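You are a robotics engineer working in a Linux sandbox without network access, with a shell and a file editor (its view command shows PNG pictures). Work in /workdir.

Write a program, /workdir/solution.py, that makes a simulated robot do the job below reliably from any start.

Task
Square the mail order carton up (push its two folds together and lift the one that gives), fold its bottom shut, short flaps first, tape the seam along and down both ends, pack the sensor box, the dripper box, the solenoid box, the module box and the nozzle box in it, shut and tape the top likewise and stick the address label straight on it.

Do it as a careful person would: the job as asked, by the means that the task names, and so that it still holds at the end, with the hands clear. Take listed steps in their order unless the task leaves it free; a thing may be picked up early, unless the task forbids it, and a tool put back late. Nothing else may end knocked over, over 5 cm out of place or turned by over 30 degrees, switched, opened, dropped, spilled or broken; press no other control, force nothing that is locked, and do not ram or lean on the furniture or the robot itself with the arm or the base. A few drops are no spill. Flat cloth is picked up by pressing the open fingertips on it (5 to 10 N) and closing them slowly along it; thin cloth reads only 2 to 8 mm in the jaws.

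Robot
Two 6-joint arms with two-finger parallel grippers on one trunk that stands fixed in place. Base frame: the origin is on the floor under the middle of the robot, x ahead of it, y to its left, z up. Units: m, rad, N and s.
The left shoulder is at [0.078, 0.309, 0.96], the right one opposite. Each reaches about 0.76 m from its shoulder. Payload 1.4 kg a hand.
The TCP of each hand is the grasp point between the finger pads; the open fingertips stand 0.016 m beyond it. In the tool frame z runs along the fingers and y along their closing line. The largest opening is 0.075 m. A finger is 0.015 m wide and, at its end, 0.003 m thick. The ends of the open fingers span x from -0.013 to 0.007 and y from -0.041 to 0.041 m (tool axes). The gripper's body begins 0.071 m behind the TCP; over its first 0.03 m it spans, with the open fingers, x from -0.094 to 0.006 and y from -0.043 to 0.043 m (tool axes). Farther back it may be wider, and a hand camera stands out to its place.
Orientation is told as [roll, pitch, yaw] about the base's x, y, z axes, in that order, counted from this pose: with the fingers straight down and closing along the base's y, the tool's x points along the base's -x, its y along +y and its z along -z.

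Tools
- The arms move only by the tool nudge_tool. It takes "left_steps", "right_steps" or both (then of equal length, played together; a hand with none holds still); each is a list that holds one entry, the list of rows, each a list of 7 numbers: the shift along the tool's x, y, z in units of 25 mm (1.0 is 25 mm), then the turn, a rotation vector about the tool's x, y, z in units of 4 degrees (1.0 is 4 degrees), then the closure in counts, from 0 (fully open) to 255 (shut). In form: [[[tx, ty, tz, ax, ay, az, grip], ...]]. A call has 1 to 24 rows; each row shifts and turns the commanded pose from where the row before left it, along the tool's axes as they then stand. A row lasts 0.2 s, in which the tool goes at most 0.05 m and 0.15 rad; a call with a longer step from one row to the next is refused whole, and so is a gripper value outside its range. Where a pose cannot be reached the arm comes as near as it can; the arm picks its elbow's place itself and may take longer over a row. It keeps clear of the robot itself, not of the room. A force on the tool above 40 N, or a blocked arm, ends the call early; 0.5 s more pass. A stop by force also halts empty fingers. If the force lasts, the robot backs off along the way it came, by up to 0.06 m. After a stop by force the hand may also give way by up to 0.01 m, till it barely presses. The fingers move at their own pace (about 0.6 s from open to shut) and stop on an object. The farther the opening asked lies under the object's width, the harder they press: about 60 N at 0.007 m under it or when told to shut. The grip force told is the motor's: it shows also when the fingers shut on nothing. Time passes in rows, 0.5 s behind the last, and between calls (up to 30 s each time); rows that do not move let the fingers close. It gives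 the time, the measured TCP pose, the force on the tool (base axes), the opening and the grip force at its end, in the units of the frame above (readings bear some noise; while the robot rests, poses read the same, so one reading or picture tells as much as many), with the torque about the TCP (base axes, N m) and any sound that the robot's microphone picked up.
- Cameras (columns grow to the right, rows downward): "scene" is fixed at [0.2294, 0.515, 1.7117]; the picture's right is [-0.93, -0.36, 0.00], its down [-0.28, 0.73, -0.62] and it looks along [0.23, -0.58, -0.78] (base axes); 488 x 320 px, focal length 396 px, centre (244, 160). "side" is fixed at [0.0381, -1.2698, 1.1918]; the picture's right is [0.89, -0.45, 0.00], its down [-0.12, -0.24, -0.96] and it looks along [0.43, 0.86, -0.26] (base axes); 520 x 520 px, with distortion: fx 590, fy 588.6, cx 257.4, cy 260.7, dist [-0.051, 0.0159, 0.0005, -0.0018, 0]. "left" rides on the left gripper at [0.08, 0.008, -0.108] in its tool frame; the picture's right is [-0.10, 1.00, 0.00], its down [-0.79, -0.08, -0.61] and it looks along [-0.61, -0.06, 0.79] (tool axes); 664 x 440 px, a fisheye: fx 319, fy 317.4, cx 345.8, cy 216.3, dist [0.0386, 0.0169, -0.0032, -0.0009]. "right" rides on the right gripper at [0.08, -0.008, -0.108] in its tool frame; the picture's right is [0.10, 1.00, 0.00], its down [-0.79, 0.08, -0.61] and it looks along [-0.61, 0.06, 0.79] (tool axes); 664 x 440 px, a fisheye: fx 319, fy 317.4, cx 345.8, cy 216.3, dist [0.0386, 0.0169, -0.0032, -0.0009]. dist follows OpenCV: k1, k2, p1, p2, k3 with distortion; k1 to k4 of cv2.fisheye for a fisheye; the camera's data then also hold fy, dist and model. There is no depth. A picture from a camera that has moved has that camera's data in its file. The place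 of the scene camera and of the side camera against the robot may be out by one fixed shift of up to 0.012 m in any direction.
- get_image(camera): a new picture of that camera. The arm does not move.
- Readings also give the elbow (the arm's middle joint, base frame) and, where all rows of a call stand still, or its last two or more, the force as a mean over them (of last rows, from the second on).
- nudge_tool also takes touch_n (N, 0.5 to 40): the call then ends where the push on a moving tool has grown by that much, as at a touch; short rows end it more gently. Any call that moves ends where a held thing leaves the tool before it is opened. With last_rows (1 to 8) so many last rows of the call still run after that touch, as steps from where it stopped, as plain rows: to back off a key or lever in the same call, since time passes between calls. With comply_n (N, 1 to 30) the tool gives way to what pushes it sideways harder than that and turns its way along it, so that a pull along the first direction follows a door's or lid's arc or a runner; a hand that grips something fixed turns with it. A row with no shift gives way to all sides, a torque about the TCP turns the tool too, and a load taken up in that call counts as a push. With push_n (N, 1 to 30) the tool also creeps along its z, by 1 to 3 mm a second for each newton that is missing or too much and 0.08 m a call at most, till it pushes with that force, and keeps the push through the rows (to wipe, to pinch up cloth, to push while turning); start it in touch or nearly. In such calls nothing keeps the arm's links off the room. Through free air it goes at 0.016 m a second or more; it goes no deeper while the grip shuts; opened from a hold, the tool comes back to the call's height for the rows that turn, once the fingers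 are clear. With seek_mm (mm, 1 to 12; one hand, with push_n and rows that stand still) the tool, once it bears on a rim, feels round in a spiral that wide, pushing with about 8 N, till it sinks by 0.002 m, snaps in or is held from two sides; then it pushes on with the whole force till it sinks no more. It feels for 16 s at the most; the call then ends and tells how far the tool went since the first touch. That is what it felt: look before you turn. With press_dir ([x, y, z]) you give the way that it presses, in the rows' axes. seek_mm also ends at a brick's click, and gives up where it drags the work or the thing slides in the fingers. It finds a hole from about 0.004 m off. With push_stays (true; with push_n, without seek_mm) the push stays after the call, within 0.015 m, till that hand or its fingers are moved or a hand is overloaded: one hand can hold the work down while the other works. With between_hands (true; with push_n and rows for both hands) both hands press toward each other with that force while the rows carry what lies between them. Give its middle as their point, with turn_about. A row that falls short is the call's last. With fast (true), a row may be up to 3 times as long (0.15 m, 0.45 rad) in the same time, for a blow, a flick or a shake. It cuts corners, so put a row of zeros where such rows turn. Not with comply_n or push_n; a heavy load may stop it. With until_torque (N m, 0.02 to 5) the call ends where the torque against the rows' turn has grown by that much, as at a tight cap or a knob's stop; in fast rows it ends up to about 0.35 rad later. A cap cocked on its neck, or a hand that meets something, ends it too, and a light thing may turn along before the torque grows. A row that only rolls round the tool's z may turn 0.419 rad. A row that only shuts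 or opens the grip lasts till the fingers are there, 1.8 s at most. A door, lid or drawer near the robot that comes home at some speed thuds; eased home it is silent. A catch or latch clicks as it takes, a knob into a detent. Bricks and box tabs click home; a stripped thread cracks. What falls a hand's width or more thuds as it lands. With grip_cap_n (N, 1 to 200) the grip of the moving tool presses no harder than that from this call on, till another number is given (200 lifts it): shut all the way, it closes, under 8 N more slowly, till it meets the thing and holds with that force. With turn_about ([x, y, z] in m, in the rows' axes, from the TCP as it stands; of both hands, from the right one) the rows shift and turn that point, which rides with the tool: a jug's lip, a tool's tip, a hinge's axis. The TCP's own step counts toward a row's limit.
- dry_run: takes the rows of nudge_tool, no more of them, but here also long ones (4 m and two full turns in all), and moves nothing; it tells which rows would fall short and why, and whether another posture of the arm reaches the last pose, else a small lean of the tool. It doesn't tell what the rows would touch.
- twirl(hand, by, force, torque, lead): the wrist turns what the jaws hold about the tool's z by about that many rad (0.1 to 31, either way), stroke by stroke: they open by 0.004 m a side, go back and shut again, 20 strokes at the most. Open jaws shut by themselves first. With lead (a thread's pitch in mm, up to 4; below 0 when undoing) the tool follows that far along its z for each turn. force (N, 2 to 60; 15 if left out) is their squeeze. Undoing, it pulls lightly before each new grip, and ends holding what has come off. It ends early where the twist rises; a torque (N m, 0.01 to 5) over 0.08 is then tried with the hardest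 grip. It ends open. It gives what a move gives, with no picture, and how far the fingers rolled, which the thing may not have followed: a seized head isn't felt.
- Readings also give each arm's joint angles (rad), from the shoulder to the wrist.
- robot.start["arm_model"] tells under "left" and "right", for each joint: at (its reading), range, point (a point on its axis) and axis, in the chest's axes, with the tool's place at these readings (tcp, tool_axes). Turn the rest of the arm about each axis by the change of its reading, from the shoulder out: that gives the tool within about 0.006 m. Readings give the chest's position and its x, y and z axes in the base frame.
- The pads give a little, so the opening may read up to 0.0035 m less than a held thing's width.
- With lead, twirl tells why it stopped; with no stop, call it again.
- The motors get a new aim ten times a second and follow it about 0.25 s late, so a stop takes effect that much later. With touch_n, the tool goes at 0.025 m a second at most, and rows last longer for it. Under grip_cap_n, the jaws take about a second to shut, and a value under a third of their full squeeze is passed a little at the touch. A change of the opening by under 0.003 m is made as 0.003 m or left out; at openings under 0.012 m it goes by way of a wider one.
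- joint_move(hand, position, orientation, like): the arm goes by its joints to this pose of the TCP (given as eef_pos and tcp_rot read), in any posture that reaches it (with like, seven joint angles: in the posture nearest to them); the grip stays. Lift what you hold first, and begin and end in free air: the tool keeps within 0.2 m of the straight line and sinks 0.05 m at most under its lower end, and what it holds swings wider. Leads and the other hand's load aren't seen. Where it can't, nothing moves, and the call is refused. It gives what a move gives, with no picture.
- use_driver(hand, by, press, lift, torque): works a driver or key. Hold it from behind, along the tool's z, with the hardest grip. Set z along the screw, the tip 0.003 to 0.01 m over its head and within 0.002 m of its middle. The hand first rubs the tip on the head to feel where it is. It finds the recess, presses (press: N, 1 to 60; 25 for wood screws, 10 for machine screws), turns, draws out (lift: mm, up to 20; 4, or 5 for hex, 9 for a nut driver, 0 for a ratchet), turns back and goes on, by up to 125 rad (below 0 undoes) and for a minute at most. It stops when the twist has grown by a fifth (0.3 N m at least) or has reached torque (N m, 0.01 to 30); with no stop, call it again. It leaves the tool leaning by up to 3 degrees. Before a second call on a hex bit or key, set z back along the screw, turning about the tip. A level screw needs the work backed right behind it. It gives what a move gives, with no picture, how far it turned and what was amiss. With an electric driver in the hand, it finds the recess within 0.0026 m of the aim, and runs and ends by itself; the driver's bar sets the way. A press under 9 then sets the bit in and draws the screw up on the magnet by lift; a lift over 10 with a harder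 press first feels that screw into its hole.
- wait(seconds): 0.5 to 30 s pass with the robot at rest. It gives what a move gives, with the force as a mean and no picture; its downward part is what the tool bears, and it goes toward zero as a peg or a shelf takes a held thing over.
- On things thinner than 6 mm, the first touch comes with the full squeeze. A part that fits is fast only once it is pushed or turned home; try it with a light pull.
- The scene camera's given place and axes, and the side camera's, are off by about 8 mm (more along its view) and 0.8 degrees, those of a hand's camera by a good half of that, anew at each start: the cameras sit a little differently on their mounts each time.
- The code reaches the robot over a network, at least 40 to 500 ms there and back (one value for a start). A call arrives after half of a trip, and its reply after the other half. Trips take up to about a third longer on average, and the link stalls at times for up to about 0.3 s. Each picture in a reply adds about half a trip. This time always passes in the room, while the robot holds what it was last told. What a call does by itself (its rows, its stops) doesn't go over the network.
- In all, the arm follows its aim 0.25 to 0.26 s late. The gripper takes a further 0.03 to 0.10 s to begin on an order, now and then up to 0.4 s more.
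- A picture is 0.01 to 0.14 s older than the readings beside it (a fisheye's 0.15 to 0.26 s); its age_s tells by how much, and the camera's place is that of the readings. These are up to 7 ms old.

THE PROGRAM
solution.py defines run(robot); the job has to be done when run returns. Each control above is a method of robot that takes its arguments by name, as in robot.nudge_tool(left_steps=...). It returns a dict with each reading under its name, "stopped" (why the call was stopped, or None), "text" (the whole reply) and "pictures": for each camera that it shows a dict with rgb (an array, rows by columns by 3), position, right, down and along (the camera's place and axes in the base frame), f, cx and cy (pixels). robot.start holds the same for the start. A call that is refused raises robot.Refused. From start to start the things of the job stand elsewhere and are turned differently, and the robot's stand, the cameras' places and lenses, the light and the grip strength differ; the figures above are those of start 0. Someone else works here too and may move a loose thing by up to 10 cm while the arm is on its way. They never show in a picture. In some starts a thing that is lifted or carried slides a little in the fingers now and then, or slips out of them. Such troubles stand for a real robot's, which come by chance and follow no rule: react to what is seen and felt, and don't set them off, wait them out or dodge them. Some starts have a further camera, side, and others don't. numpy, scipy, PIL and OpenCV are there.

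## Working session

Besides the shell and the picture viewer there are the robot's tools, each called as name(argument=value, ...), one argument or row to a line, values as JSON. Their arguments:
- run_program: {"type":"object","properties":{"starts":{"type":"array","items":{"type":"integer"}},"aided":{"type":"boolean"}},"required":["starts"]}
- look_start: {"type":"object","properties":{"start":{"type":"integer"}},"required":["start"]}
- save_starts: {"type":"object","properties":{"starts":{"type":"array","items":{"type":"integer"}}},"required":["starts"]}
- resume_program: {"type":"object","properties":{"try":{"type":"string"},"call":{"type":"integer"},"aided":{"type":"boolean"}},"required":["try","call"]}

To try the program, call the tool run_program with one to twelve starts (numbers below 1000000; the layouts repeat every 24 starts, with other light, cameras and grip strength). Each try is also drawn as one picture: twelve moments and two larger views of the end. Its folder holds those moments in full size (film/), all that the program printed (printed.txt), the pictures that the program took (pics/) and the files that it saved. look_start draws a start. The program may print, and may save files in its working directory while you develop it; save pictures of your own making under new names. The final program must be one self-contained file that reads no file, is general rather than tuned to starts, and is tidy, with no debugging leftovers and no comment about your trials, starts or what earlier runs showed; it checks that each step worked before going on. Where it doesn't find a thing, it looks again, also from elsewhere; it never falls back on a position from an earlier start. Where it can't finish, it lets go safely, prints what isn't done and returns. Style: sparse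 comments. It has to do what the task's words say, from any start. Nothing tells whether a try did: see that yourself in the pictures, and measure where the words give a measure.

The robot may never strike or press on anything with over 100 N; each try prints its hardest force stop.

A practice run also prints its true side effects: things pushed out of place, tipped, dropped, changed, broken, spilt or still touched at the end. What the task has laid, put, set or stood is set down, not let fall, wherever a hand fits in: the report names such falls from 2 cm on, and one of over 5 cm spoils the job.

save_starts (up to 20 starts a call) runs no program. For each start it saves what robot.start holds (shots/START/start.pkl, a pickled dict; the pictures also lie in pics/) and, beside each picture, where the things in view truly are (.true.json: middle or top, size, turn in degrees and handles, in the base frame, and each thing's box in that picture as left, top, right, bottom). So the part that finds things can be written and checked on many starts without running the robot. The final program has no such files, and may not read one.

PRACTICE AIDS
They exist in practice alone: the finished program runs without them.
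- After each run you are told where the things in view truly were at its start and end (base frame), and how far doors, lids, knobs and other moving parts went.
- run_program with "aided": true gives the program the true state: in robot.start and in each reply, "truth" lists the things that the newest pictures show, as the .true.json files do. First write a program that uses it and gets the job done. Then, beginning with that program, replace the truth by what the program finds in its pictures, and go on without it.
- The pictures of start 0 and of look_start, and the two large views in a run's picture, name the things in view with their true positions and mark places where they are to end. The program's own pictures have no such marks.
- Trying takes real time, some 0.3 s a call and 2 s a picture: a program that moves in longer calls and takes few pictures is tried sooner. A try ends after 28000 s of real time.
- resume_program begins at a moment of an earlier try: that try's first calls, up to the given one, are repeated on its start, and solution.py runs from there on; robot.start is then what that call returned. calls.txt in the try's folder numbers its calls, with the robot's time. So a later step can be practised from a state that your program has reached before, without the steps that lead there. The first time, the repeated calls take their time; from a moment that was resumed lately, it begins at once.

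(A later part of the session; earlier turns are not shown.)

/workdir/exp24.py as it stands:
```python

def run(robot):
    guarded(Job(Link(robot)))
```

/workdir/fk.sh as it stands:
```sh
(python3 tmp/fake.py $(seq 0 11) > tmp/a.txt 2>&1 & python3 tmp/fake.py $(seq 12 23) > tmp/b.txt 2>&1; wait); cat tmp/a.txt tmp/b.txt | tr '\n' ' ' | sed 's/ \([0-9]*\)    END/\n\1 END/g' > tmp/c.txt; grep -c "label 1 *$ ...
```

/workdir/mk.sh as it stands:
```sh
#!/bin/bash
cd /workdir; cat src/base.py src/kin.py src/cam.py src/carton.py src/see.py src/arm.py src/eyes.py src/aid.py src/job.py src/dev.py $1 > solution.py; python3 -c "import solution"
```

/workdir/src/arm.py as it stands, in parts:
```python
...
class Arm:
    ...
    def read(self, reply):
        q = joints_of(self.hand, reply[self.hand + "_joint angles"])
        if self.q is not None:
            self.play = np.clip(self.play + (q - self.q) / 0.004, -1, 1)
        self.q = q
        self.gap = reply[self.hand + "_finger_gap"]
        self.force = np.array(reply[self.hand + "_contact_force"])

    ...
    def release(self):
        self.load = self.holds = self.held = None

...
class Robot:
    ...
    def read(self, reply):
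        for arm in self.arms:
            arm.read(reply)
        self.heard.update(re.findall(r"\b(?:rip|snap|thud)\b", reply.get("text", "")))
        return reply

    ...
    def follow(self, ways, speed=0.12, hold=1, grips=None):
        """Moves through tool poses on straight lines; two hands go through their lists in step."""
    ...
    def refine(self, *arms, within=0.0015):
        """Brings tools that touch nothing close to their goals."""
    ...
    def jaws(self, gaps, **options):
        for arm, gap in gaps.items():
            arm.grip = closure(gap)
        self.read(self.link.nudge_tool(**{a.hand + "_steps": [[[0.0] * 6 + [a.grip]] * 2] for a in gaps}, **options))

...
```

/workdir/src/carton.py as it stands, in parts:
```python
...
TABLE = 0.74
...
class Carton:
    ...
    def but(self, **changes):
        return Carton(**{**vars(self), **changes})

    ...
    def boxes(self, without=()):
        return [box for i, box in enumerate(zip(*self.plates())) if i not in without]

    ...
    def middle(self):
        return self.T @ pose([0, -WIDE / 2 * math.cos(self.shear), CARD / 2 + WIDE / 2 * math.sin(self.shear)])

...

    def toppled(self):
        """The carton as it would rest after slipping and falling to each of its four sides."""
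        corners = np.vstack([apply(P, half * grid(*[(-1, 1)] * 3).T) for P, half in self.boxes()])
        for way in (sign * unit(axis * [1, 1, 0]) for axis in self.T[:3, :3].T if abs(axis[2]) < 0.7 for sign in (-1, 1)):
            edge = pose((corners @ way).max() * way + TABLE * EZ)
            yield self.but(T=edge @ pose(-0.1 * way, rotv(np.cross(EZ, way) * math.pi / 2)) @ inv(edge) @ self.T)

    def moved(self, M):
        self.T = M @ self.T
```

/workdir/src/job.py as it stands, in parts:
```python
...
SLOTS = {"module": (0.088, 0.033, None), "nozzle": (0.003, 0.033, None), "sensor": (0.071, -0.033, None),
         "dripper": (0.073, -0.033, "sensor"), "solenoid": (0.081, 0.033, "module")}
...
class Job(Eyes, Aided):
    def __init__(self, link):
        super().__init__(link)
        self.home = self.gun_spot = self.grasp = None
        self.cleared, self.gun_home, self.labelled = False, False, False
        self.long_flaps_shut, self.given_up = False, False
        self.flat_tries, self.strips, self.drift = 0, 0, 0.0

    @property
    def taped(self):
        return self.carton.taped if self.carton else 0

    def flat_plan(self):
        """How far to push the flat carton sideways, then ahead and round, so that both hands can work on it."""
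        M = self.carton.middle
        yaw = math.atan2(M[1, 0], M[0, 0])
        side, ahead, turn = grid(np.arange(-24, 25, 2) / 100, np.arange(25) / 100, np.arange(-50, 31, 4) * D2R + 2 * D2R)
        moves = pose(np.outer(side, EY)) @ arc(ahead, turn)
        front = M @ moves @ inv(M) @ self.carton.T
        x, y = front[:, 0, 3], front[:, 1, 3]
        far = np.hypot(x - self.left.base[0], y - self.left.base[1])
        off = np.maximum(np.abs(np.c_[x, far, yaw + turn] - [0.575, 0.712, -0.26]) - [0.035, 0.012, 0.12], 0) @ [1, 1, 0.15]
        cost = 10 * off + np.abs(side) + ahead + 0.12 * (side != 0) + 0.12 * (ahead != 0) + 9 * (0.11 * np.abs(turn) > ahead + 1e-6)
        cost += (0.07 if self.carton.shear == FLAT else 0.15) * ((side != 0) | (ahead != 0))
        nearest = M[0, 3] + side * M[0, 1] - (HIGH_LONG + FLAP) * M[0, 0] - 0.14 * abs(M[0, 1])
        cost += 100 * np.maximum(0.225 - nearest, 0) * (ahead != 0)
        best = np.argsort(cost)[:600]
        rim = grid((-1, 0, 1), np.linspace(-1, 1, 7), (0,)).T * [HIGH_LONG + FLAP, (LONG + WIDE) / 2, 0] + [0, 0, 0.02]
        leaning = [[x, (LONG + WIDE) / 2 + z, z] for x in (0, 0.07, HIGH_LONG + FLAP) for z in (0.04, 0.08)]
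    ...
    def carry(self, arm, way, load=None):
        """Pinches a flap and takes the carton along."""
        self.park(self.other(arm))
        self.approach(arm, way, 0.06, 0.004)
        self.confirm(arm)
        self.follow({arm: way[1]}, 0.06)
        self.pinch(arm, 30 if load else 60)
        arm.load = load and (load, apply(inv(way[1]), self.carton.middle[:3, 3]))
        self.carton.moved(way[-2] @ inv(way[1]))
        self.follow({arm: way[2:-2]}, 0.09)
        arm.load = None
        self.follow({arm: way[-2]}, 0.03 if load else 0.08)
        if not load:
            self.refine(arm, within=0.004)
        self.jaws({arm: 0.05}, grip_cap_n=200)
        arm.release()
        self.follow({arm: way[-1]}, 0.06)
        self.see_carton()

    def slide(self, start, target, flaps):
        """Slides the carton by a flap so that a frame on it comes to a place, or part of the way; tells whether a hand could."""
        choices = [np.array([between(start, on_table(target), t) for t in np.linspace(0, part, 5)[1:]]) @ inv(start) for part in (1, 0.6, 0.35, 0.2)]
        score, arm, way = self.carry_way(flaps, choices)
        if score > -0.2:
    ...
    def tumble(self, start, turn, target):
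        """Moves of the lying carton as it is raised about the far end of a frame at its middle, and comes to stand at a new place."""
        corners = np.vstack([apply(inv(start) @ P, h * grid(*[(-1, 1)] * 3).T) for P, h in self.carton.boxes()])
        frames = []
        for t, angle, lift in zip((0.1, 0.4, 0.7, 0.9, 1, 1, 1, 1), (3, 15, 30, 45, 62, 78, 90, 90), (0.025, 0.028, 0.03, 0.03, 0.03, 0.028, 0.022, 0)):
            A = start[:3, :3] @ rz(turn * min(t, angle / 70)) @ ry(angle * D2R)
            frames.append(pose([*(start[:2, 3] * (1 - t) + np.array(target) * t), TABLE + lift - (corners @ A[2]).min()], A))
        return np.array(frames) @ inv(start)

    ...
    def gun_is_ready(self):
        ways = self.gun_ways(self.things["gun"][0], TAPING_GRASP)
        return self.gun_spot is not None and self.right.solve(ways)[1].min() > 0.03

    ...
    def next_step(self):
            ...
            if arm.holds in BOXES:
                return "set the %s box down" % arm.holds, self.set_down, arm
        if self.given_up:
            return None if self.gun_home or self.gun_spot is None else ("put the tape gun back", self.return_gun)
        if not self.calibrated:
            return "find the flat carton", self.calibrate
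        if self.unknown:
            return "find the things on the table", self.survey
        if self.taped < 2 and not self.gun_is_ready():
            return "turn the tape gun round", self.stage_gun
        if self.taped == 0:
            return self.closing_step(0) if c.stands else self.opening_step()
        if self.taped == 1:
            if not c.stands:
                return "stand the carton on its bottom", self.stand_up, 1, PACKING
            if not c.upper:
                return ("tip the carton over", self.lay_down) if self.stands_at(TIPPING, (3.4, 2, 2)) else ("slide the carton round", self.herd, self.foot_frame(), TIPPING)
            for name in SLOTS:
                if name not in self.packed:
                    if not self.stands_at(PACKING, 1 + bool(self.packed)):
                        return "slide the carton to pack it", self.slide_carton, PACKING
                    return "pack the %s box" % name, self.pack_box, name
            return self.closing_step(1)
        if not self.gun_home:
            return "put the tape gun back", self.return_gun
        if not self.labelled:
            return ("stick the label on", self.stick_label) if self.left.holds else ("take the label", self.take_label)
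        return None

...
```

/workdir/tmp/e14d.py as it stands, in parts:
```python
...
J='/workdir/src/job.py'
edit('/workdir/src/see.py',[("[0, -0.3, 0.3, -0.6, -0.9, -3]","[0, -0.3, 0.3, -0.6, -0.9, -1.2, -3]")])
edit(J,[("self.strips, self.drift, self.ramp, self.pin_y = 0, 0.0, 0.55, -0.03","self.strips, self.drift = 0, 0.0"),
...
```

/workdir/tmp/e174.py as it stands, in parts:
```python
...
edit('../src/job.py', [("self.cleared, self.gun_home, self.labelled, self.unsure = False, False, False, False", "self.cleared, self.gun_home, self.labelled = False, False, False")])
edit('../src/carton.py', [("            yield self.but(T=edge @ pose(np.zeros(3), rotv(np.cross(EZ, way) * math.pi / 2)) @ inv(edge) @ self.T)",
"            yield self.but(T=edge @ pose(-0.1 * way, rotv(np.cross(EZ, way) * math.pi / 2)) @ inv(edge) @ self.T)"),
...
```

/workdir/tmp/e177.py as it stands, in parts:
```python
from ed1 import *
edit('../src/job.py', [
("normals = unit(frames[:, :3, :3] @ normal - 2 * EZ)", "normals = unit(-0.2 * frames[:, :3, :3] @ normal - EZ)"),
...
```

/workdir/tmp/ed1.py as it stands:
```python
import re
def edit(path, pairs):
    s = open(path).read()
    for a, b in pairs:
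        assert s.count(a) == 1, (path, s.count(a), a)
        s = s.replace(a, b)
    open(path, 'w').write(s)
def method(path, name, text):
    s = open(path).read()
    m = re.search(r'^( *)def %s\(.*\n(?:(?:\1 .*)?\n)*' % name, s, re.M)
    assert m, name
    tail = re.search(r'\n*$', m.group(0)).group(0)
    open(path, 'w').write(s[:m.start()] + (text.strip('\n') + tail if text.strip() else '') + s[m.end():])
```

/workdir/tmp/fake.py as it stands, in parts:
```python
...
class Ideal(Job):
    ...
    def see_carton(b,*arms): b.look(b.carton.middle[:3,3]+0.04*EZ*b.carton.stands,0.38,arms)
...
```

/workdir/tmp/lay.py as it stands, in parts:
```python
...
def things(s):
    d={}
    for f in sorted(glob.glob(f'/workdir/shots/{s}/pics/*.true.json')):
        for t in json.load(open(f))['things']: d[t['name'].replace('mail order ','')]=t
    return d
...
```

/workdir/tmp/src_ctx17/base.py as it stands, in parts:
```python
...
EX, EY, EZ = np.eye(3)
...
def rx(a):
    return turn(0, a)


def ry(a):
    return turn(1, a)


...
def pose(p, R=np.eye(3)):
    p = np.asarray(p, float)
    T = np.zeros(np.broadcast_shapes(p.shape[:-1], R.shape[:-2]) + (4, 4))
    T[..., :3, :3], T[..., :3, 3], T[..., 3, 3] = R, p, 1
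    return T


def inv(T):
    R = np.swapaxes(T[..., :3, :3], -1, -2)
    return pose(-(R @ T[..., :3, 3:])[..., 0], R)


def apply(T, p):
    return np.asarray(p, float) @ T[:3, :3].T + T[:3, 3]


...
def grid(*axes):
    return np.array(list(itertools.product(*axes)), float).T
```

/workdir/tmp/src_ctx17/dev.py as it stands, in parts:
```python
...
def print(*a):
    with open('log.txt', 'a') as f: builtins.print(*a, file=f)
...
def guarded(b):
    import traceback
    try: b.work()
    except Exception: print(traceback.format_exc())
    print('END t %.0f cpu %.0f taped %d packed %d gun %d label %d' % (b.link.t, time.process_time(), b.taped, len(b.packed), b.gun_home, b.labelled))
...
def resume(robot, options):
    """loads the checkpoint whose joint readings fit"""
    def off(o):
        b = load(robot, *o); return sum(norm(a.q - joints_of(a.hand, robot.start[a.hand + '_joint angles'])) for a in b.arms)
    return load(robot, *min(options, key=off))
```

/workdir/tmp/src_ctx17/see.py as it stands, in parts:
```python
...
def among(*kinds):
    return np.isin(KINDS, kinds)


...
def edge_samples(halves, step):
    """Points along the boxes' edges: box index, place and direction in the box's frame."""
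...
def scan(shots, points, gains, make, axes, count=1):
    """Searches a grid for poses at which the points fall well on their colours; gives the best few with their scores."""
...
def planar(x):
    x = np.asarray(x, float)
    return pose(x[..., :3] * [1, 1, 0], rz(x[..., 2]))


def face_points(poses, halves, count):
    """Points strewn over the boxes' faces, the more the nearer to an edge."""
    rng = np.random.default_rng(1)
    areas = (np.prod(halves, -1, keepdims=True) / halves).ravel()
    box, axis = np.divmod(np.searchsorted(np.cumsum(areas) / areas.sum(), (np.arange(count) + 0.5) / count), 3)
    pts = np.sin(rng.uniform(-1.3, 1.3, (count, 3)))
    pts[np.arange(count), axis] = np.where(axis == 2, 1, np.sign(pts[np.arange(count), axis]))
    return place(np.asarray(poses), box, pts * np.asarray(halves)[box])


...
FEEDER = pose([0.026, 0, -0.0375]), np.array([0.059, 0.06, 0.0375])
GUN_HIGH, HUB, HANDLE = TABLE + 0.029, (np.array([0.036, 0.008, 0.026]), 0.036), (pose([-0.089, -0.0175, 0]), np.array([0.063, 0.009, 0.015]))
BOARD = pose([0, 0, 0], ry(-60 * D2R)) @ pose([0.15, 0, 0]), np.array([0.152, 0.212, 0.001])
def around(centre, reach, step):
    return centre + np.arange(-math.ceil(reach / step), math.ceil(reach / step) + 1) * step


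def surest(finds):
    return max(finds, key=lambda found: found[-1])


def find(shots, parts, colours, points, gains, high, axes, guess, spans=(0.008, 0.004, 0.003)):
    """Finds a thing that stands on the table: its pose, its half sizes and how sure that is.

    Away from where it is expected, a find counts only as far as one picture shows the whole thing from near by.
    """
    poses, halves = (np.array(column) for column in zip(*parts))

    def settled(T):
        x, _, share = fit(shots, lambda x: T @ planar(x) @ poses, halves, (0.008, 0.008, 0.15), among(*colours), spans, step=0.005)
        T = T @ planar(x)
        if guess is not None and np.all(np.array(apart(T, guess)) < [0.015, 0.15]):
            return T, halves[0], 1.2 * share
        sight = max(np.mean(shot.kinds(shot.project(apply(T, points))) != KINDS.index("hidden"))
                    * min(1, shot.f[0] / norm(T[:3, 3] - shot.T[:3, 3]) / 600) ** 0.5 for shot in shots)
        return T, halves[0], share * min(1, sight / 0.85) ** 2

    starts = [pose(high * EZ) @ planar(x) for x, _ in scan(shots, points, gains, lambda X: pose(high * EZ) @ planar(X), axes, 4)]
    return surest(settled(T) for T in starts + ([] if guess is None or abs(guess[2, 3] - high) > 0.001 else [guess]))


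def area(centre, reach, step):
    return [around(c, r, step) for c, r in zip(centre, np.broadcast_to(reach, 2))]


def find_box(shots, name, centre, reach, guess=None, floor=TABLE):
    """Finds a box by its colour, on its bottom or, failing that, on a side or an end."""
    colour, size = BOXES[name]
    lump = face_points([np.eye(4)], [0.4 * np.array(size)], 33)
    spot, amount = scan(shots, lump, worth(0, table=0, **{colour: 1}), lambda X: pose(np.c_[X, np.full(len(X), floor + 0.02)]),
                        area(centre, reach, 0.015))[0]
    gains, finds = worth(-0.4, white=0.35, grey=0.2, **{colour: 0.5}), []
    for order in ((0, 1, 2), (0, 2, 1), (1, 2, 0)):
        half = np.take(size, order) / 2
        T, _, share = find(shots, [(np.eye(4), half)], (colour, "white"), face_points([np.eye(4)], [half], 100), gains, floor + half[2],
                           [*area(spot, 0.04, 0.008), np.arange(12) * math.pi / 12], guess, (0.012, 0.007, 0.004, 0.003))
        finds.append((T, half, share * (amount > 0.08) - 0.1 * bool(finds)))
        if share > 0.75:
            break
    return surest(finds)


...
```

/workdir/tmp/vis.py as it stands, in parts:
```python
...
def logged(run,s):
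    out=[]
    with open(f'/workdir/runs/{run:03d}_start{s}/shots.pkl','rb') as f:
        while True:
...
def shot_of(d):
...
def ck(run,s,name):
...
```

View /workdir/tmp/o.png

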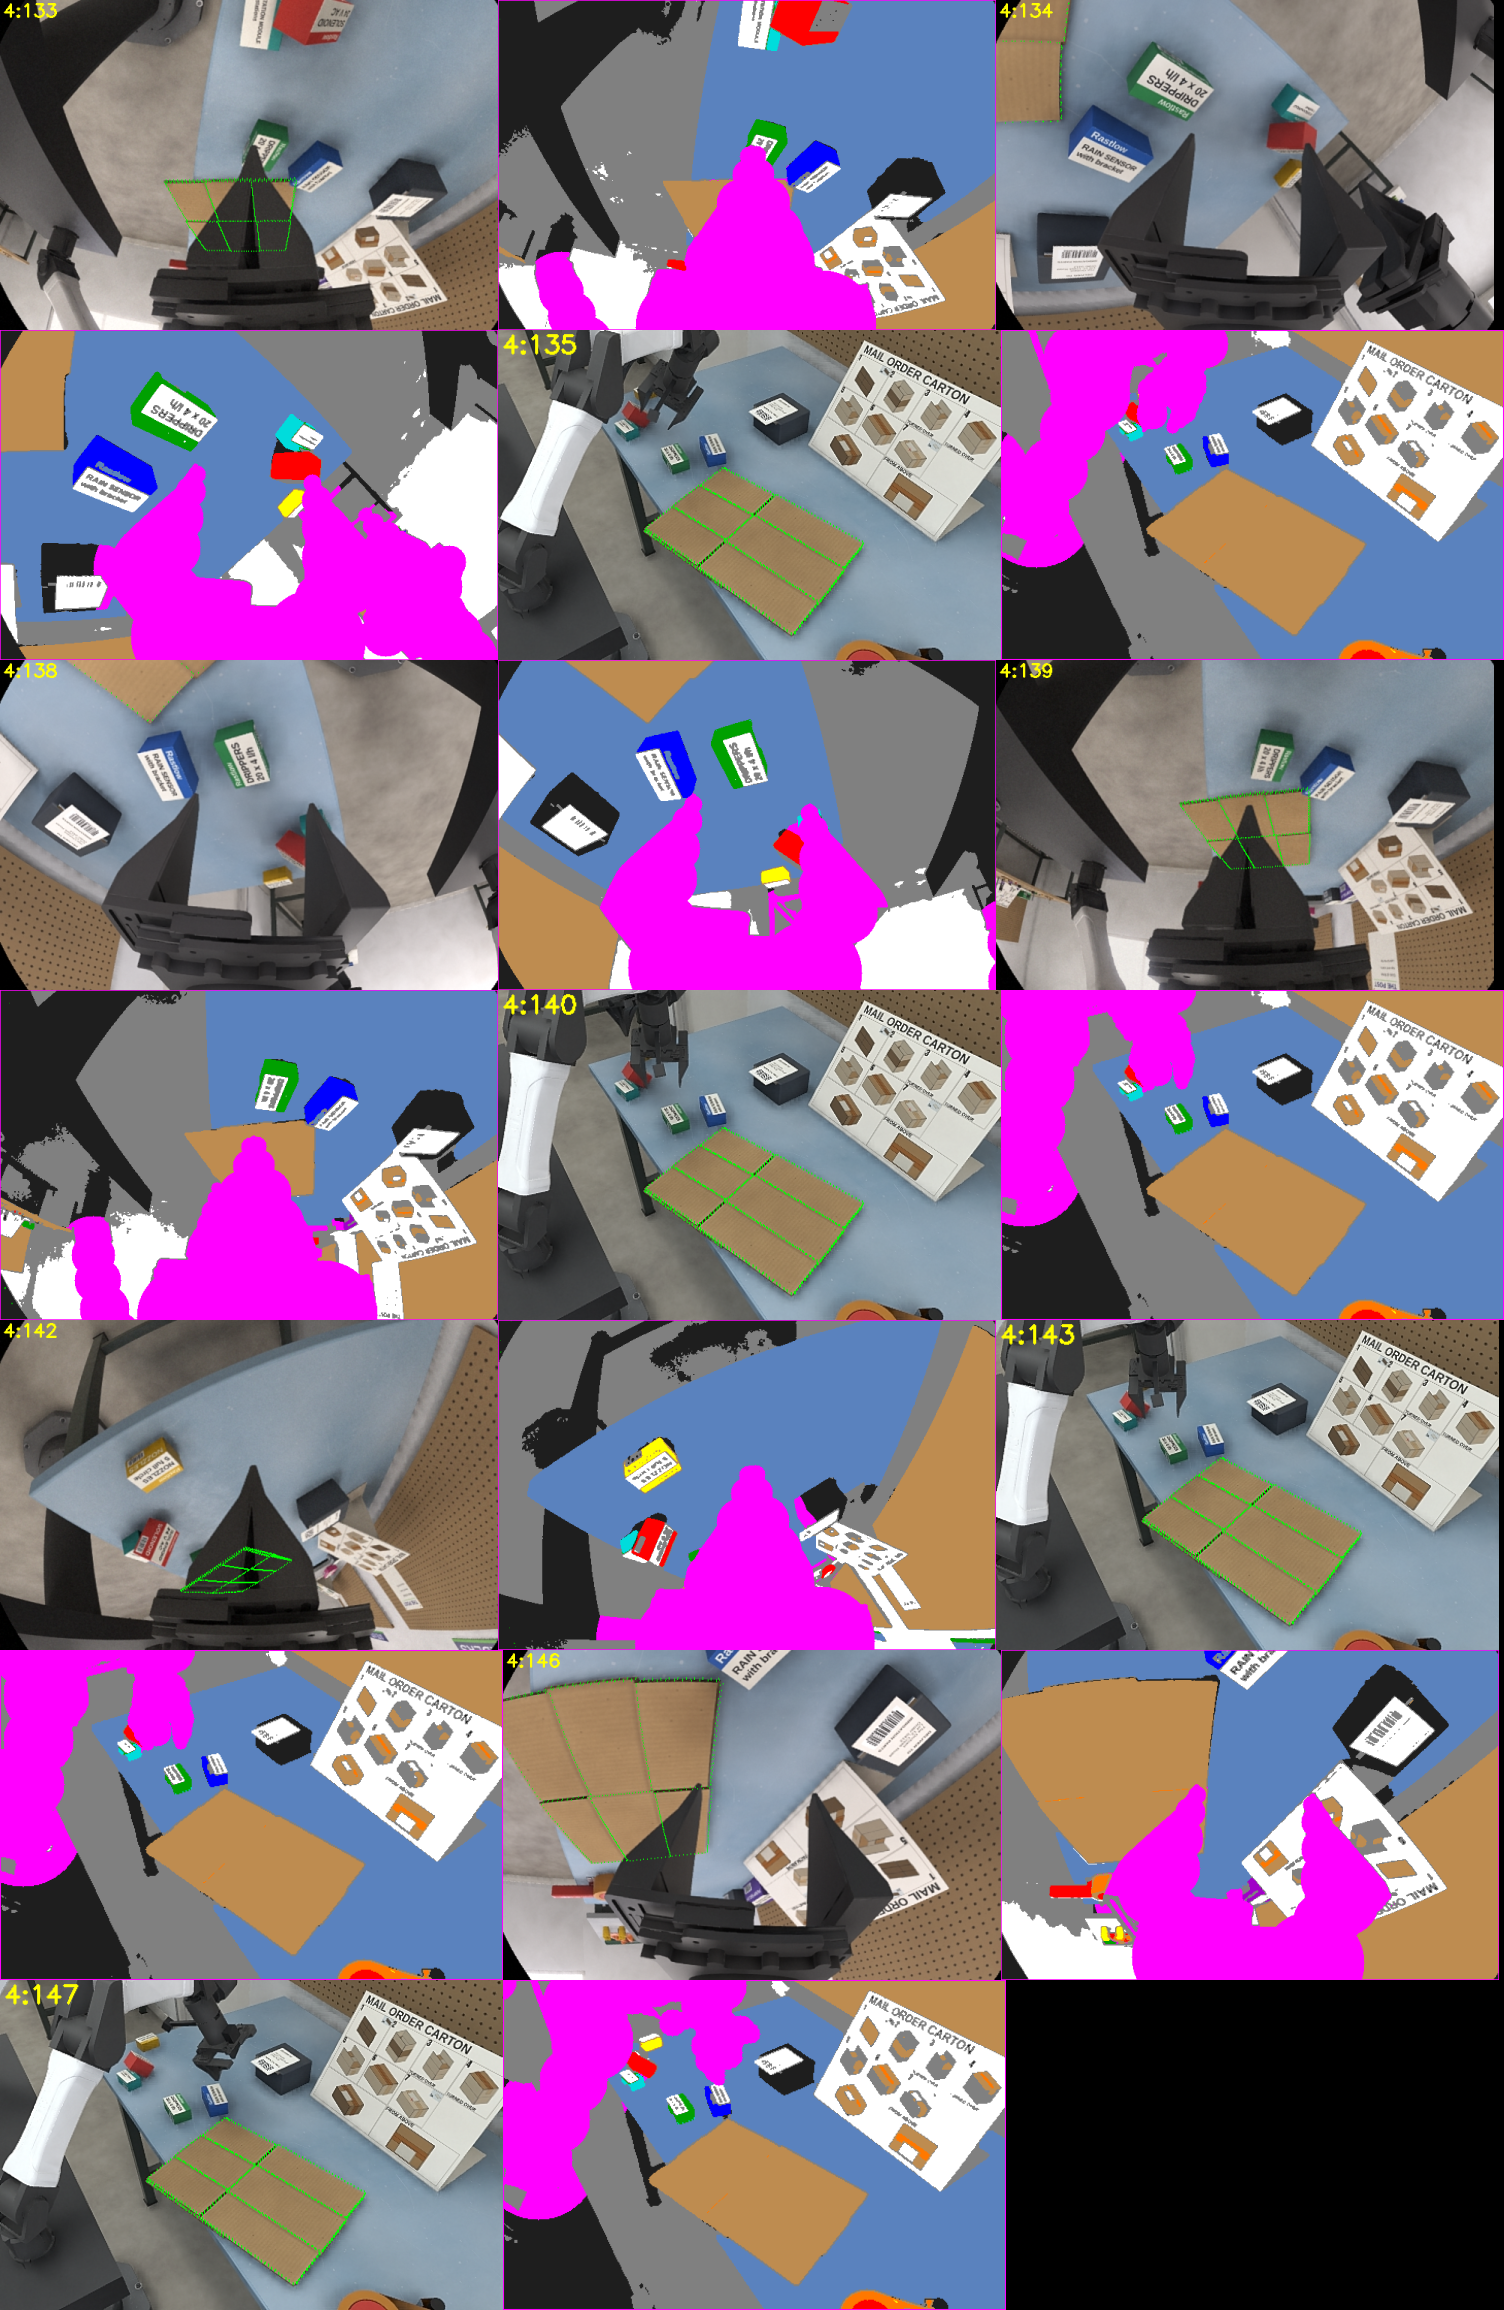

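```bash
cd /workdir && cp -r src tmp/src_ctx18 && cd tmp && cat > e18a.py <<'EOF'
from ed1 import *
edit('../src/see.py', [
('''def face_points(poses''', '''def placed(x):
    """A shift over the table and a turn; with six numbers, also a rise and two tilts."""
    return planar(x) if x.shape[-1] == 3 else planar(x) @ pose(x[..., 3:4] * EZ, ry(x[..., 4]) @ rx(x[..., 5]))


def face_points(poses'''),
('''lambda x: T @ planar(x) @ poses, halves, (0.008, 0.008, 0.15), among(*colours), spans, step=0.005)
        T = T @ planar(x)''', '''lambda x: T @ placed(x) @ poses, halves, sigma, among(*colours), spans, step=0.005)
        T = T @ placed(x)'''),
('''    poses, halves = (np.array(column) for column in zip(*parts))

    def settled''', '''    poses, halves = (np.array(column) for column in zip(*parts))
    sigma = (0.008, 0.008, 0.15, 0.008, 0.15, 0.15)[:len(axes)]

    def settled'''),
('''pose(high * EZ) @ planar(x) for x, _ in scan(shots, points, gains, lambda X: pose(high * EZ) @ planar(X), axes, 4)]''',
 '''pose(high * EZ) @ placed(x) for x, _ in scan(shots, points, gains, lambda X: pose(high * EZ) @ placed(X), axes, 4)]'''),
('''def find_box(shots, name, centre, reach, guess=None, floor=TABLE):
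    """Finds a box by its colour, on its bottom or, failing that, on a side or an end."""''',
'''def find_box(shots, name, centre, reach, guess=None):
    """Finds a box by its colour, on its bottom or, failing that, on a side, on an end or leaning on something."""'''),
('floor + 0.02', 'TABLE + 0.02'),
('''    for order in ((0, 1, 2), (0, 2, 1), (1, 2, 0)):
        half = np.take(size, order) / 2
        T, _, share = find(shots, [(np.eye(4), half)], (colour, "white"), face_points([np.eye(4)], [half], 100), gains, floor + half[2],
                           [*area(spot, 0.04, 0.008), np.arange(12) * math.pi / 12], guess, (0.012, 0.007, 0.004, 0.003))
        finds.append((T, half, share * (amount > 0.08) - 0.1 * bool(finds)))
        if share > 0.75:
            break
''', '''    level = [*area(spot, 0.04, 0.008), np.arange(12) * math.pi / 12]
    leaning = [*area(spot, 0.03, 0.012), np.arange(8) * math.pi / 8, np.arange(4) * 0.012 + 0.006, around(0, 0.4, 0.4), around(0, 0.7, 0.35)]
    for order, axes, doubt in (((0, 1, 2), level, 0), ((0, 2, 1), level, 0.1), ((1, 2, 0), level, 0.1), ((0, 1, 2), leaning, 0.2), ((0, 2, 1), leaning, 0.25)):
        if finds and (amount < 0.08 or surest(finds)[2] > (0.75 if axes is level else 0.45 * (guess is not None))):
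            break
        half = np.take(size, order) / 2
        T, _, share = find(shots, [(np.eye(4), half)], (colour, "white"), face_points([np.eye(4)], [half], 100), gains, TABLE + half[2],
                           axes, guess, (0.012, 0.007, 0.004, 0.003))
        finds.append((T, half, share * (amount > 0.08) - doubt))
'''),
])
edit('../src/job.py', [
('''        self.carton.moved(way[-2] @ inv(way[1]))
        self.follow({arm: way[2:-2]}, 0.09)
        arm.load = None
        self.follow({arm: way[-2]}, 0.03 if load else 0.08)
        if not load:
            self.refine(arm, within=0.004)
        self.jaws({arm: 0.05}, grip_cap_n=200)
        arm.release()
        self.follow({arm: way[-1]}, 0.06)
        self.see_carton()
''', '''        try:
            self.follow({arm: way[2:-2]}, 0.09)
            arm.load = None
            self.follow({arm: way[-2]}, 0.03 if load else 0.08)
            if not load:
                self.refine(arm, within=0.004)
        finally:
            move = arm.goal @ inv(way[1])
            self.carton = self.carton.but(T=move @ self.carton.T).at_rest()
            self.jaws({arm: 0.05}, grip_cap_n=200)
            arm.release()
            self.follow({arm: move @ way[0]}, 0.06)
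        self.see_carton()
'''),
('''        corners = np.vstack([apply(inv(start) @ P, h * grid(*[(-1, 1)] * 3).T) for P, h in self.carton.boxes()])
        frames = []
''', '''        corners, frames = apply(inv(start), self.carton.corners), []
'''),
('''        if self.taped < 2 and not self.gun_is_ready():''', '''        for name in SLOTS:
            if name not in self.packed and self.things[name][0][2, 3] > TABLE + self.things[name][1][2] + 0.004:
                return "lay the %s box flat" % name, self.restage, name
        if self.taped < 2 and not self.gun_is_ready():'''),
])
edit('../src/carton.py', [
('''    def toppled(self):
        """The carton as it would rest after slipping and falling to each of its four sides."""
        corners = np.vstack([apply(P, half * grid(*[(-1, 1)] * 3).T) for P, half in self.boxes()])
''', '''    @property
    def corners(self):
        return np.vstack([apply(P, half * grid(*[(-1, 1)] * 3).T) for P, half in self.boxes()])

    def at_rest(self):
        """The carton as it comes down on its lowest face."""
        M, axis = pose(self.middle[:3, 3]), self.T[:3, np.abs(self.T[2, :3]).argmax()]
        level = self.but(T=M @ pose(np.zeros(3), Rot.align_vectors([np.sign(axis[2]) * EZ], [axis])[0].as_matrix()) @ inv(M) @ self.T)
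        return level.but(T=pose((TABLE - level.corners[:, 2].min()) * EZ) @ level.T)

    def toppled(self):
        """The carton as it would rest after slipping and falling to each of its four sides."""
'''),
('(corners @ way)', '(self.corners @ way)'),
])
EOF
python3 e18a.py; cd ..; ./mk.sh exp24.py; cat > tmp/tilt.py <<'EOF'
import sys; sys.path.insert(0,'/workdir/tmp')
from vis import *
from builtins import print
import time
L=logged(85,4); b=ck(85,4,'123'); g=b.things['solenoid'][0]
grp=[]
for d in L:
    if not 131<=d['n']<=244: continue
    grp.append(d)
    if d['name']=='scene':
        shots=[shot_of(x) for x in grp]; t=time.time()
        T,half,share=find_box(shots,'solenoid',(0.43,0.15),0.13,g)
        print(d['n'],len(shots),T[:3,3],half*2,T[2,:3],T[:2,0],round(share,2),round(time.time()-t,1)); grp=[]
print([t for d in L if d['n']==135 for t in d['truth'] if 'solenoid' in t['name']])
EOF
python3 tmp/tilt.py
```

```text
135 3 [0.448 0.216 0.775] [0.065 0.045 0.04 ] [-0.745 -0.145  0.651] [ 0.667 -0.029] 0.46 2.4
140 3 [0.46  0.225 0.757] [0.065 0.045 0.04 ] [-0.605  0.511  0.61 ] [0.213 0.767] 0.47 2.3
143 2 [0.438 0.208 0.76 ] [0.065 0.045 0.04 ] [0. 0. 1.] [-0.773  0.635] 0.29 3.3
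147 2 [0.441 0.197 0.788] [0.065 0.045 0.04 ] [-0.196  0.744  0.638] [-0.082  0.977] 0.47 1.7
152 3 [0.446 0.217 0.76 ] [0.065 0.045 0.04 ] [0. 0. 1.] [-0.293  0.956] 0.27 4.2
158 3 [0.448 0.217 0.774] [0.065 0.045 0.04 ] [0.725 0.252 0.641] [-0.663  0.187] 0.38 3.9
163 3 [0.422 0.227 0.758] [0.065 0.045 0.04 ] [-0.421 -0.628  0.654] [0.469 0.777] 0.07 4.2
168 3 [0.455 0.207 0.766] [0.065 0.045 0.04 ] [-0.538  0.583  0.609] [0.338 0.773] 0.15 4.2
169 1 [ 0.278 -0.018  0.76 ] [0.065 0.045 0.04 ] [0. 0. 1.] [-0.321  0.947] 0.0 0.0
174 3 [0.449 0.218 0.776] [0.065 0.045 0.04 ] [-0.739 -0.058  0.671] [ 0.673 -0.012] 0.51 2.2
179 3 [0.462 0.225 0.757] [0.065 0.045 0.04 ] [-0.537  0.524  0.661] [0.318 0.781] 0.47 2.2
184 3 [0.449 0.218 0.777] [0.065 0.045 0.04 ] [-0.718 -0.042  0.694] [ 0.696 -0.01 ] 0.66 2.3
188 2 [0.457 0.216 0.761] [0.065 0.045 0.04 ] [-0.571  0.581  0.58 ] [0.238 0.786] 0.22 2.8
191 2 [0.42  0.265 0.764] [0.065 0.045 0.04 ] [-0.295 -0.622  0.726] [-0.35   0.889] 0.25 2.9
196 3 [0.44  0.242 0.76 ] [0.065 0.045 0.04 ] [0.622 0.493 0.609] [-0.747  0.235] 0.62 2.2
202 3 [0.429 0.097 0.76 ] [0.065 0.045 0.04 ] [0. 0. 1.] [0.496 0.868] 0.02 4.1
207 3 [0.464 0.212 0.763] [0.065 0.045 0.04 ] [-0.583 -0.62   0.525] [0.315 0.749] 0.26 4.0
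208 1 [ 0.274 -0.018  0.76 ] [0.065 0.045 0.04 ] [0. 0. 1.] [-0.195  0.981] 0.0 0.0
213 3 [0.449 0.217 0.774] [0.065 0.045 0.04 ] [-0.745 -0.045  0.666] [ 0.667 -0.029] 0.52 2.2
218 3 [0.437 0.231 0.76 ] [0.065 0.045 0.04 ] [0. 0. 1.] [0.227 0.974] 0.26 4.0
223 3 [0.455 0.219 0.765] [0.065 0.04  0.045] [-0.496 -0.647  0.579] [0.016 0.868] 0.45 4.1
228 3 [0.445 0.223 0.77 ] [0.065 0.045 0.04 ] [-0.678 -0.321  0.661] [ 0.727 -0.108] 0.48 2.3
233 3 [0.45  0.219 0.776] [0.065 0.045 0.04 ] [-0.715 -0.028  0.699] [ 0.699 -0.016] 0.61 2.3
238 3 [0.446 0.216 0.776] [0.065 0.045 0.04 ] [0.747 0.193 0.636] [-0.658  0.092] 0.32 4.2
244 3 [0.449 0.218 0.777] [0.065 0.045 0.04 ] [-0.714 -0.006  0.7  ] [0.7   0.004] 0.6 2.2
[{'name': 'solenoid box', 'centre': [0.446, 0.213, 0.777], 'size': [0.065, 0.045, 0.04], 'yaw': 180.0, 'tilt': 46, 'foot_top_z': [0.74, 0.815]}]
```

```bash
cd /workdir/tmp && cat > e18b.py <<'EOF'
from ed1 import *
edit('../src/see.py', [
('''        T = T @ placed(x)
''', '''        T = T @ placed(x)
        if len(x) > 3 and T[2, 3] - np.abs(T[2, :3]) @ halves[0] < TABLE - 0.005:
            share = 0.0
'''),
('np.arange(4) * 0.012 + 0.006, around(0, 0.4, 0.4), around(0, 0.7, 0.35)]', 'np.arange(1, 4) * 0.012, *[around(0, 0.7, 0.35)] * 2]'),
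('((0, 1, 2), leaning, 0.2), ((0, 2, 1), leaning, 0.25))', '((0, 1, 2), leaning, 0.15), ((0, 2, 1), leaning, 0.2))'),
])
EOF
python3 e18b.py; cd ..; ./mk.sh exp24.py; python3 tmp/tilt.py | cut -c1-130; ./fk.sh 2>&1 | tail -3
```

```text
135 3 [0.448 0.214 0.782] [0.065 0.045 0.04 ] [ 0.728 -0.51   0.458] [-0.601  0.329] 0.3 4.6
140 3 [0.446 0.22  0.76 ] [0.065 0.045 0.04 ] [0. 0. 1.] [0.741 0.671] 0.14 4.4
143 2 [0.438 0.208 0.76 ] [0.065 0.045 0.04 ] [0. 0. 1.] [-0.773  0.635] 0.29 3.5
147 2 [0.444 0.198 0.784] [0.065 0.045 0.04 ] [-0.712  0.281  0.643] [0.46 0.53] 0.45 1.6
152 3 [0.446 0.215 0.777] [0.065 0.045 0.04 ] [-0.78  -0.064  0.622] [0.625 0.009] 0.49 2.3
158 3 [0.448 0.214 0.778] [0.065 0.045 0.04 ] [-0.72   0.02   0.693] [ 0.693 -0.006] 0.52 2.5
163 3 [0.421 0.206 0.76 ] [0.065 0.045 0.04 ] [0. 0. 1.] [0.607 0.795] 0.03 4.2
168 3 [0.444 0.181 0.788] [0.065 0.045 0.04 ] [-0.59   0.527  0.612] [0.369 0.718] 0.16 4.3
169 1 [ 0.278 -0.018  0.76 ] [0.065 0.045 0.04 ] [0. 0. 1.] [-0.321  0.947] 0.0 0.0
174 3 [0.449 0.218 0.776] [0.065 0.045 0.04 ] [-0.739 -0.058  0.671] [ 0.673 -0.012] 0.56 2.3
179 3 [0.447 0.234 0.76 ] [0.065 0.045 0.04 ] [0. 0. 1.] [-0.1    0.995] 0.29 4.3
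184 3 [0.449 0.218 0.777] [0.065 0.04  0.045] [ 0.733 -0.676  0.078] [-0.679  0.05 ] 0.58 4.2
188 2 [0.446 0.179 0.787] [0.065 0.045 0.04 ] [-0.577  0.574  0.582] [0.24  0.781] 0.2 3.0
191 2 [0.432 0.232 0.778] [0.065 0.045 0.04 ] [-0.343 -0.607  0.716] [-0.36   0.868] 0.25 3.5
196 3 [0.44  0.249 0.76 ] [0.065 0.045 0.04 ] [0. 0. 1.] [-0.378  0.926] 0.26 4.7
202 3 [0.429 0.097 0.76 ] [0.065 0.045 0.04 ] [0. 0. 1.] [0.496 0.868] 0.02 4.4
207 3 [0.455 0.221 0.76 ] [0.065 0.045 0.04 ] [0. 0. 1.] [0.748 0.664] 0.13 4.7
208 1 [ 0.274 -0.018  0.76 ] [0.065 0.045 0.04 ] [0. 0. 1.] [-0.195  0.981] 0.0 0.0
213 3 [0.425 0.215 0.76 ] [0.065 0.045 0.04 ] [0. 0. 1.] [0.998 0.07 ] 0.24 4.5
218 3 [0.437 0.231 0.76 ] [0.065 0.045 0.04 ] [0. 0. 1.] [0.227 0.974] 0.26 4.6
223 3 [0.446 0.226 0.76 ] [0.065 0.045 0.04 ] [0. 0. 1.] [0.429 0.903] 0.35 4.1
228 3 [0.441 0.224 0.77 ] [0.065 0.04  0.045] [-0.037 -0.598  0.801] [-0.575  0.817] 0.43 4.6
233 3 [0.45  0.219 0.776] [0.065 0.045 0.04 ] [-0.715 -0.028  0.699] [ 0.699 -0.016] 0.66 2.5
238 3 [0.446 0.216 0.777] [0.065 0.045 0.04 ] [0.756 0.164 0.633] [-0.652  0.055] 0.39 4.8
244 3 [0.45  0.218 0.777] [0.065 0.045 0.04 ] [-0.711  0.007  0.703] [0.703 0.007] 0.68 2.3
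[{'name': 'solenoid box', 'centre': [0.446, 0.213, 0.777], 'size': [0.065, 0.045, 0.04], 'yaw': 180.0, 'tilt': 46, 'foot_top_z': [
24
```

```bash
cd /workdir && cp src/see.py /tmp/see_a.py && for v in A B; do cp /tmp/see_a.py src/see.py; python3 - $v <<'EOF'
import sys
s=open('/workdir/src/see.py').read()
old='face_points([np.eye(4)], [half], 100), gains, TABLE + half[2]'
if sys.argv[1]=='A': new='face_points([np.eye(4)], [half], 100) if axes is level else edge_samples([half], 0.01)[1], gains, TABLE + half[2]'
else: new='face_points([np.eye(4)], [half], 100) if axes is level else grid(*[(-1, 0, 1)] * 3).T * half * 0.95, gains, TABLE + half[2]'
assert old in s
open('/workdir/src/see.py','w').write(s.replace(old,new))
EOF
./mk.sh exp24.py; echo $v; python3 tmp/tilt.py | awk '{print $1,$3,$4,$5,$6,$(NF-1),$NF}' | head -25 | paste - - - ; done
```

```text
A
135 [0.443 0.212 0.772] [0.045 0.21 3.0	140 [0.446 0.22 0.76 ] 0.14 2.9	143 [0.451 0.227 0.793] [0.065 0.36 2.2
147 [0.446 0.186 0.785] [0.065 0.29 1.9	152 [0.446 0.219 0.773] [0.065 0.45 2.6	158 [0.445 0.222 0.76 ] 0.3 2.6
163 [0.421 0.206 0.76 ] 0.03 2.8	168 [0.452 0.218 0.76 ] 0.11 2.7	169 [ 0.278 -0.018 0.76 0.0 0.0
174 [0.449 0.218 0.776] [0.065 0.64 1.5	179 [0.447 0.234 0.76 ] 0.29 2.6	184 [0.449 0.218 0.777] [0.065 0.72 1.6
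188 [0.437 0.213 0.76 ] 0.1 2.0	191 [0.388 0.261 0.76 ] 0.21 1.9	196 [0.44 0.249 0.76 ] 0.26 2.8
202 [0.429 0.097 0.76 ] 0.02 2.7	207 [0.455 0.221 0.76 ] 0.13 2.8	208 [ 0.274 -0.018 0.76 0.0 0.1
213 [0.425 0.215 0.76 ] 0.24 2.8	218 [0.437 0.231 0.76 ] 0.26 2.7	223 [0.446 0.226 0.76 ] 0.35 2.8
228 [0.439 0.22 0.774] [0.065 0.32 2.7	233 [0.45 0.219 0.776] [0.065 0.66 1.5	238 [0.444 0.226 0.778] [0.065 0.32 2.7
244 [0.449 0.218 0.777] [0.065 0.67 1.5		
B
135 [0.445 0.225 0.775] [0.065 0.42 1.8	140 [0.446 0.22 0.76 ] 0.14 1.6	143 [0.446 0.217 0.775] [0.065 0.45 1.2
147 [0.441 0.193 0.789] [0.065 0.43 1.1	152 [0.425 0.211 0.78 ] 0.34 1.5	158 [0.446 0.215 0.775] [0.065 0.47 0.9
163 [0.421 0.206 0.76 ] 0.03 1.6	168 [0.444 0.182 0.788] [0.065 0.21 1.6	169 [ 0.278 -0.018 0.76 0.0 0.1
174 [0.448 0.217 0.776] [0.065 0.55 1.0	179 [0.442 0.214 0.781] [0.065 0.3 1.6	184 [0.449 0.218 0.777] [0.065 0.71 1.0
188 [0.437 0.213 0.76 ] 0.1 1.2	191 [0.388 0.261 0.76 ] 0.21 1.2	196 [0.445 0.22 0.773] [0.065 0.67 1.0
202 [0.429 0.097 0.76 ] 0.02 1.6	207 [0.447 0.204 0.78 ] 0.25 1.6	208 [ 0.274 -0.018 0.76 0.0 0.0
213 [0.449 0.217 0.774] [0.065 0.55 0.9	218 [0.437 0.231 0.76 ] 0.26 1.6	223 [0.446 0.226 0.76 ] 0.35 1.5
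228 [0.447 0.186 0.783] [0.065 0.3 1.6	233 [0.45 0.219 0.776] [0.065 0.64 1.0	238 [0.424 0.209 0.78 ] 0.3 1.6
244 [0.449 0.218 0.778] [0.065 0.67 1.0		
```

```bash
cd /workdir/tmp && cat > e18c.py <<'EOF'
from ed1 import *
edit('../src/see.py', [
('''        T, _, share = find(shots, [(np.eye(4), half)], (colour, "white"), face_points([np.eye(4)], [half], 100) if axes is level else grid(*[(-1, 0, 1)] * 3).T * half * 0.95, gains, TABLE + half[2],
                           axes, guess, (0.012, 0.007, 0.004, 0.003))
''', '''        points = face_points([np.eye(4)], [half], 100) if axes is level else 0.95 * half * grid(*[(-1, 0, 1)] * 3).T
        T, _, share = find(shots, [(np.eye(4), half)], (colour, "white"), points, gains, TABLE + half[2], axes, guess, (0.012, 0.007, 0.004, 0.003))
'''),
])
EOF
python3 e18c.py; cd ..; cat > exp37.py <<'EOF'

def run(robot):
    guarded(resume(robot, [(85, 4, '123'), (88, 7, '228')]))
EOF
./mk.sh exp37.py
```

```text
(no output)
```

resume_program(
  try="085_start4",
  call=123,
  aided=true,
)

```text
start 4: the program ran to its end; ended at 1416 s after 652 calls; force stops 0; side effects: none; picture: runs/089_start4/film.png
truly, at the start (base frame, m): mail order carton middle [0.46, -0.242, 0.742], turned -72.0 degrees; sensor box middle [0.558, -0.025, 0.76], turned 76.0 degrees; mail order carton inside top [0.418, -0.255, 0.828], turned -72.0 degrees; dripper box middle [0.46, 0.0, 0.757], turned -95.0 degrees; solenoid box middle [0.425, 0.097, 0.76], turned -121.0 degrees; module box middle [0.407, 0.188, 0.756], turned -84.0 degrees; nozzle box middle [0.659, 0.097, 0.755], turned 88.0 degrees; address label middle [0.752, -0.027, 0.815], turned -86.0 degrees; mail order carton left bottom flap middle [0.364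, -0.236, 0.749], turned to 0.0 degrees (shut 90.0, open 0.0); mail order carton front bottom flap middle [0.371, -0.27, 0.742], turned to 0.0 degrees (shut 90.0, open 0.0); mail order carton left wall middle [0.45, -0.208, 0.749], turned to 2.0 degrees (shut 90.0, open 0.0); mail order carton left top flap middle [0.535, -0.181, 0.749], turned to 0.0 degrees (shut 90.0, open 0.0); mail order carton back bottom flap middle [0.423, -0.432, 0.752], turned to 0.0 degrees (shut 90.0, open 0.0); mail order carton front top flap middle [0.55, -0.213, 0.742], turned to 0.0 degrees (shut 90.0, open 0.0); mail order carton back wall middle [0.512, -0.403, 0.752], turned to 178.0 degrees (shut 90.0, open 0.0); mail order carton right bottom flap middle [0.437, -0.464, 0.745], turned to -0.0 degrees (shut 90.0, open 0.0)
truly, at the end (base frame, m): mail order carton middle [0.475, 0.035, 0.792], turned -42.0 degrees; sensor box middle [0.578, 0.145, 0.76], turned -170.0 degrees; mail order carton inside top [0.416, -0.029, 0.748], turned -42.0 degrees; dripper box middle [0.548, 0.244, 0.757], turned 23.0 degrees; solenoid box middle [0.402, 0.348, 0.76], turned -143.0 degrees; module box middle [0.443, 0.19, 0.77], turned -80.0 degrees; nozzle box middle [0.526, 0.343, 0.755], turned -174.0 degrees; address label middle [0.752, -0.027, 0.815], turned -86.0 degrees; mail order carton left top flap middle [0.327, 0.052, 0.882], turned to 0.0 degrees (shut 90.0, open 0.0); mail order carton left wall middle [0.327, 0.052, 0.792], turned to 88.7 degrees (shut 90.0, open 0.0)
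truly, parts that move: mail order carton left bottom flap turns from 90 (shut) to 0 (open) degrees: 0 at the start, -8.2 to 151.3 on the way, 90 at the end; mail order carton front bottom flap turns from 90 (shut) to 0 (open) degrees: 0 at the start, -3.2 to 90.3 on the way, 90.2 at the end; mail order carton left wall turns from 90 (shut) to 0 (open) degrees: 2 at the start, 2 to 135 on the way, 88.7 at the end; mail order carton left top flap turns from 90 (shut) to 0 (open) degrees: 0 at the start, 0 to 0 on the way, 0 at the end; mail order carton back bottom flap turns from 90 (shut) to 0 (open) degrees: 0 at the start, -3.6 to 90.3 on the way, 90.2 at the end; mail order carton front top flap turns from 90 (shut) to 0 (open) degrees: 0 at the start, -0.7 to 2.9 on the way, 1.1 at the end; mail order carton back wall turns from 90 (shut) to 0 (open) degrees: 178 at the start, 45 to 178 on the way, 91.3 at the end; mail order carton right bottom flap turns from 90 (shut) to 0 (open) degrees: -0 at the start, -0.1 to 144.1 on the way, 89.9 at the end
```

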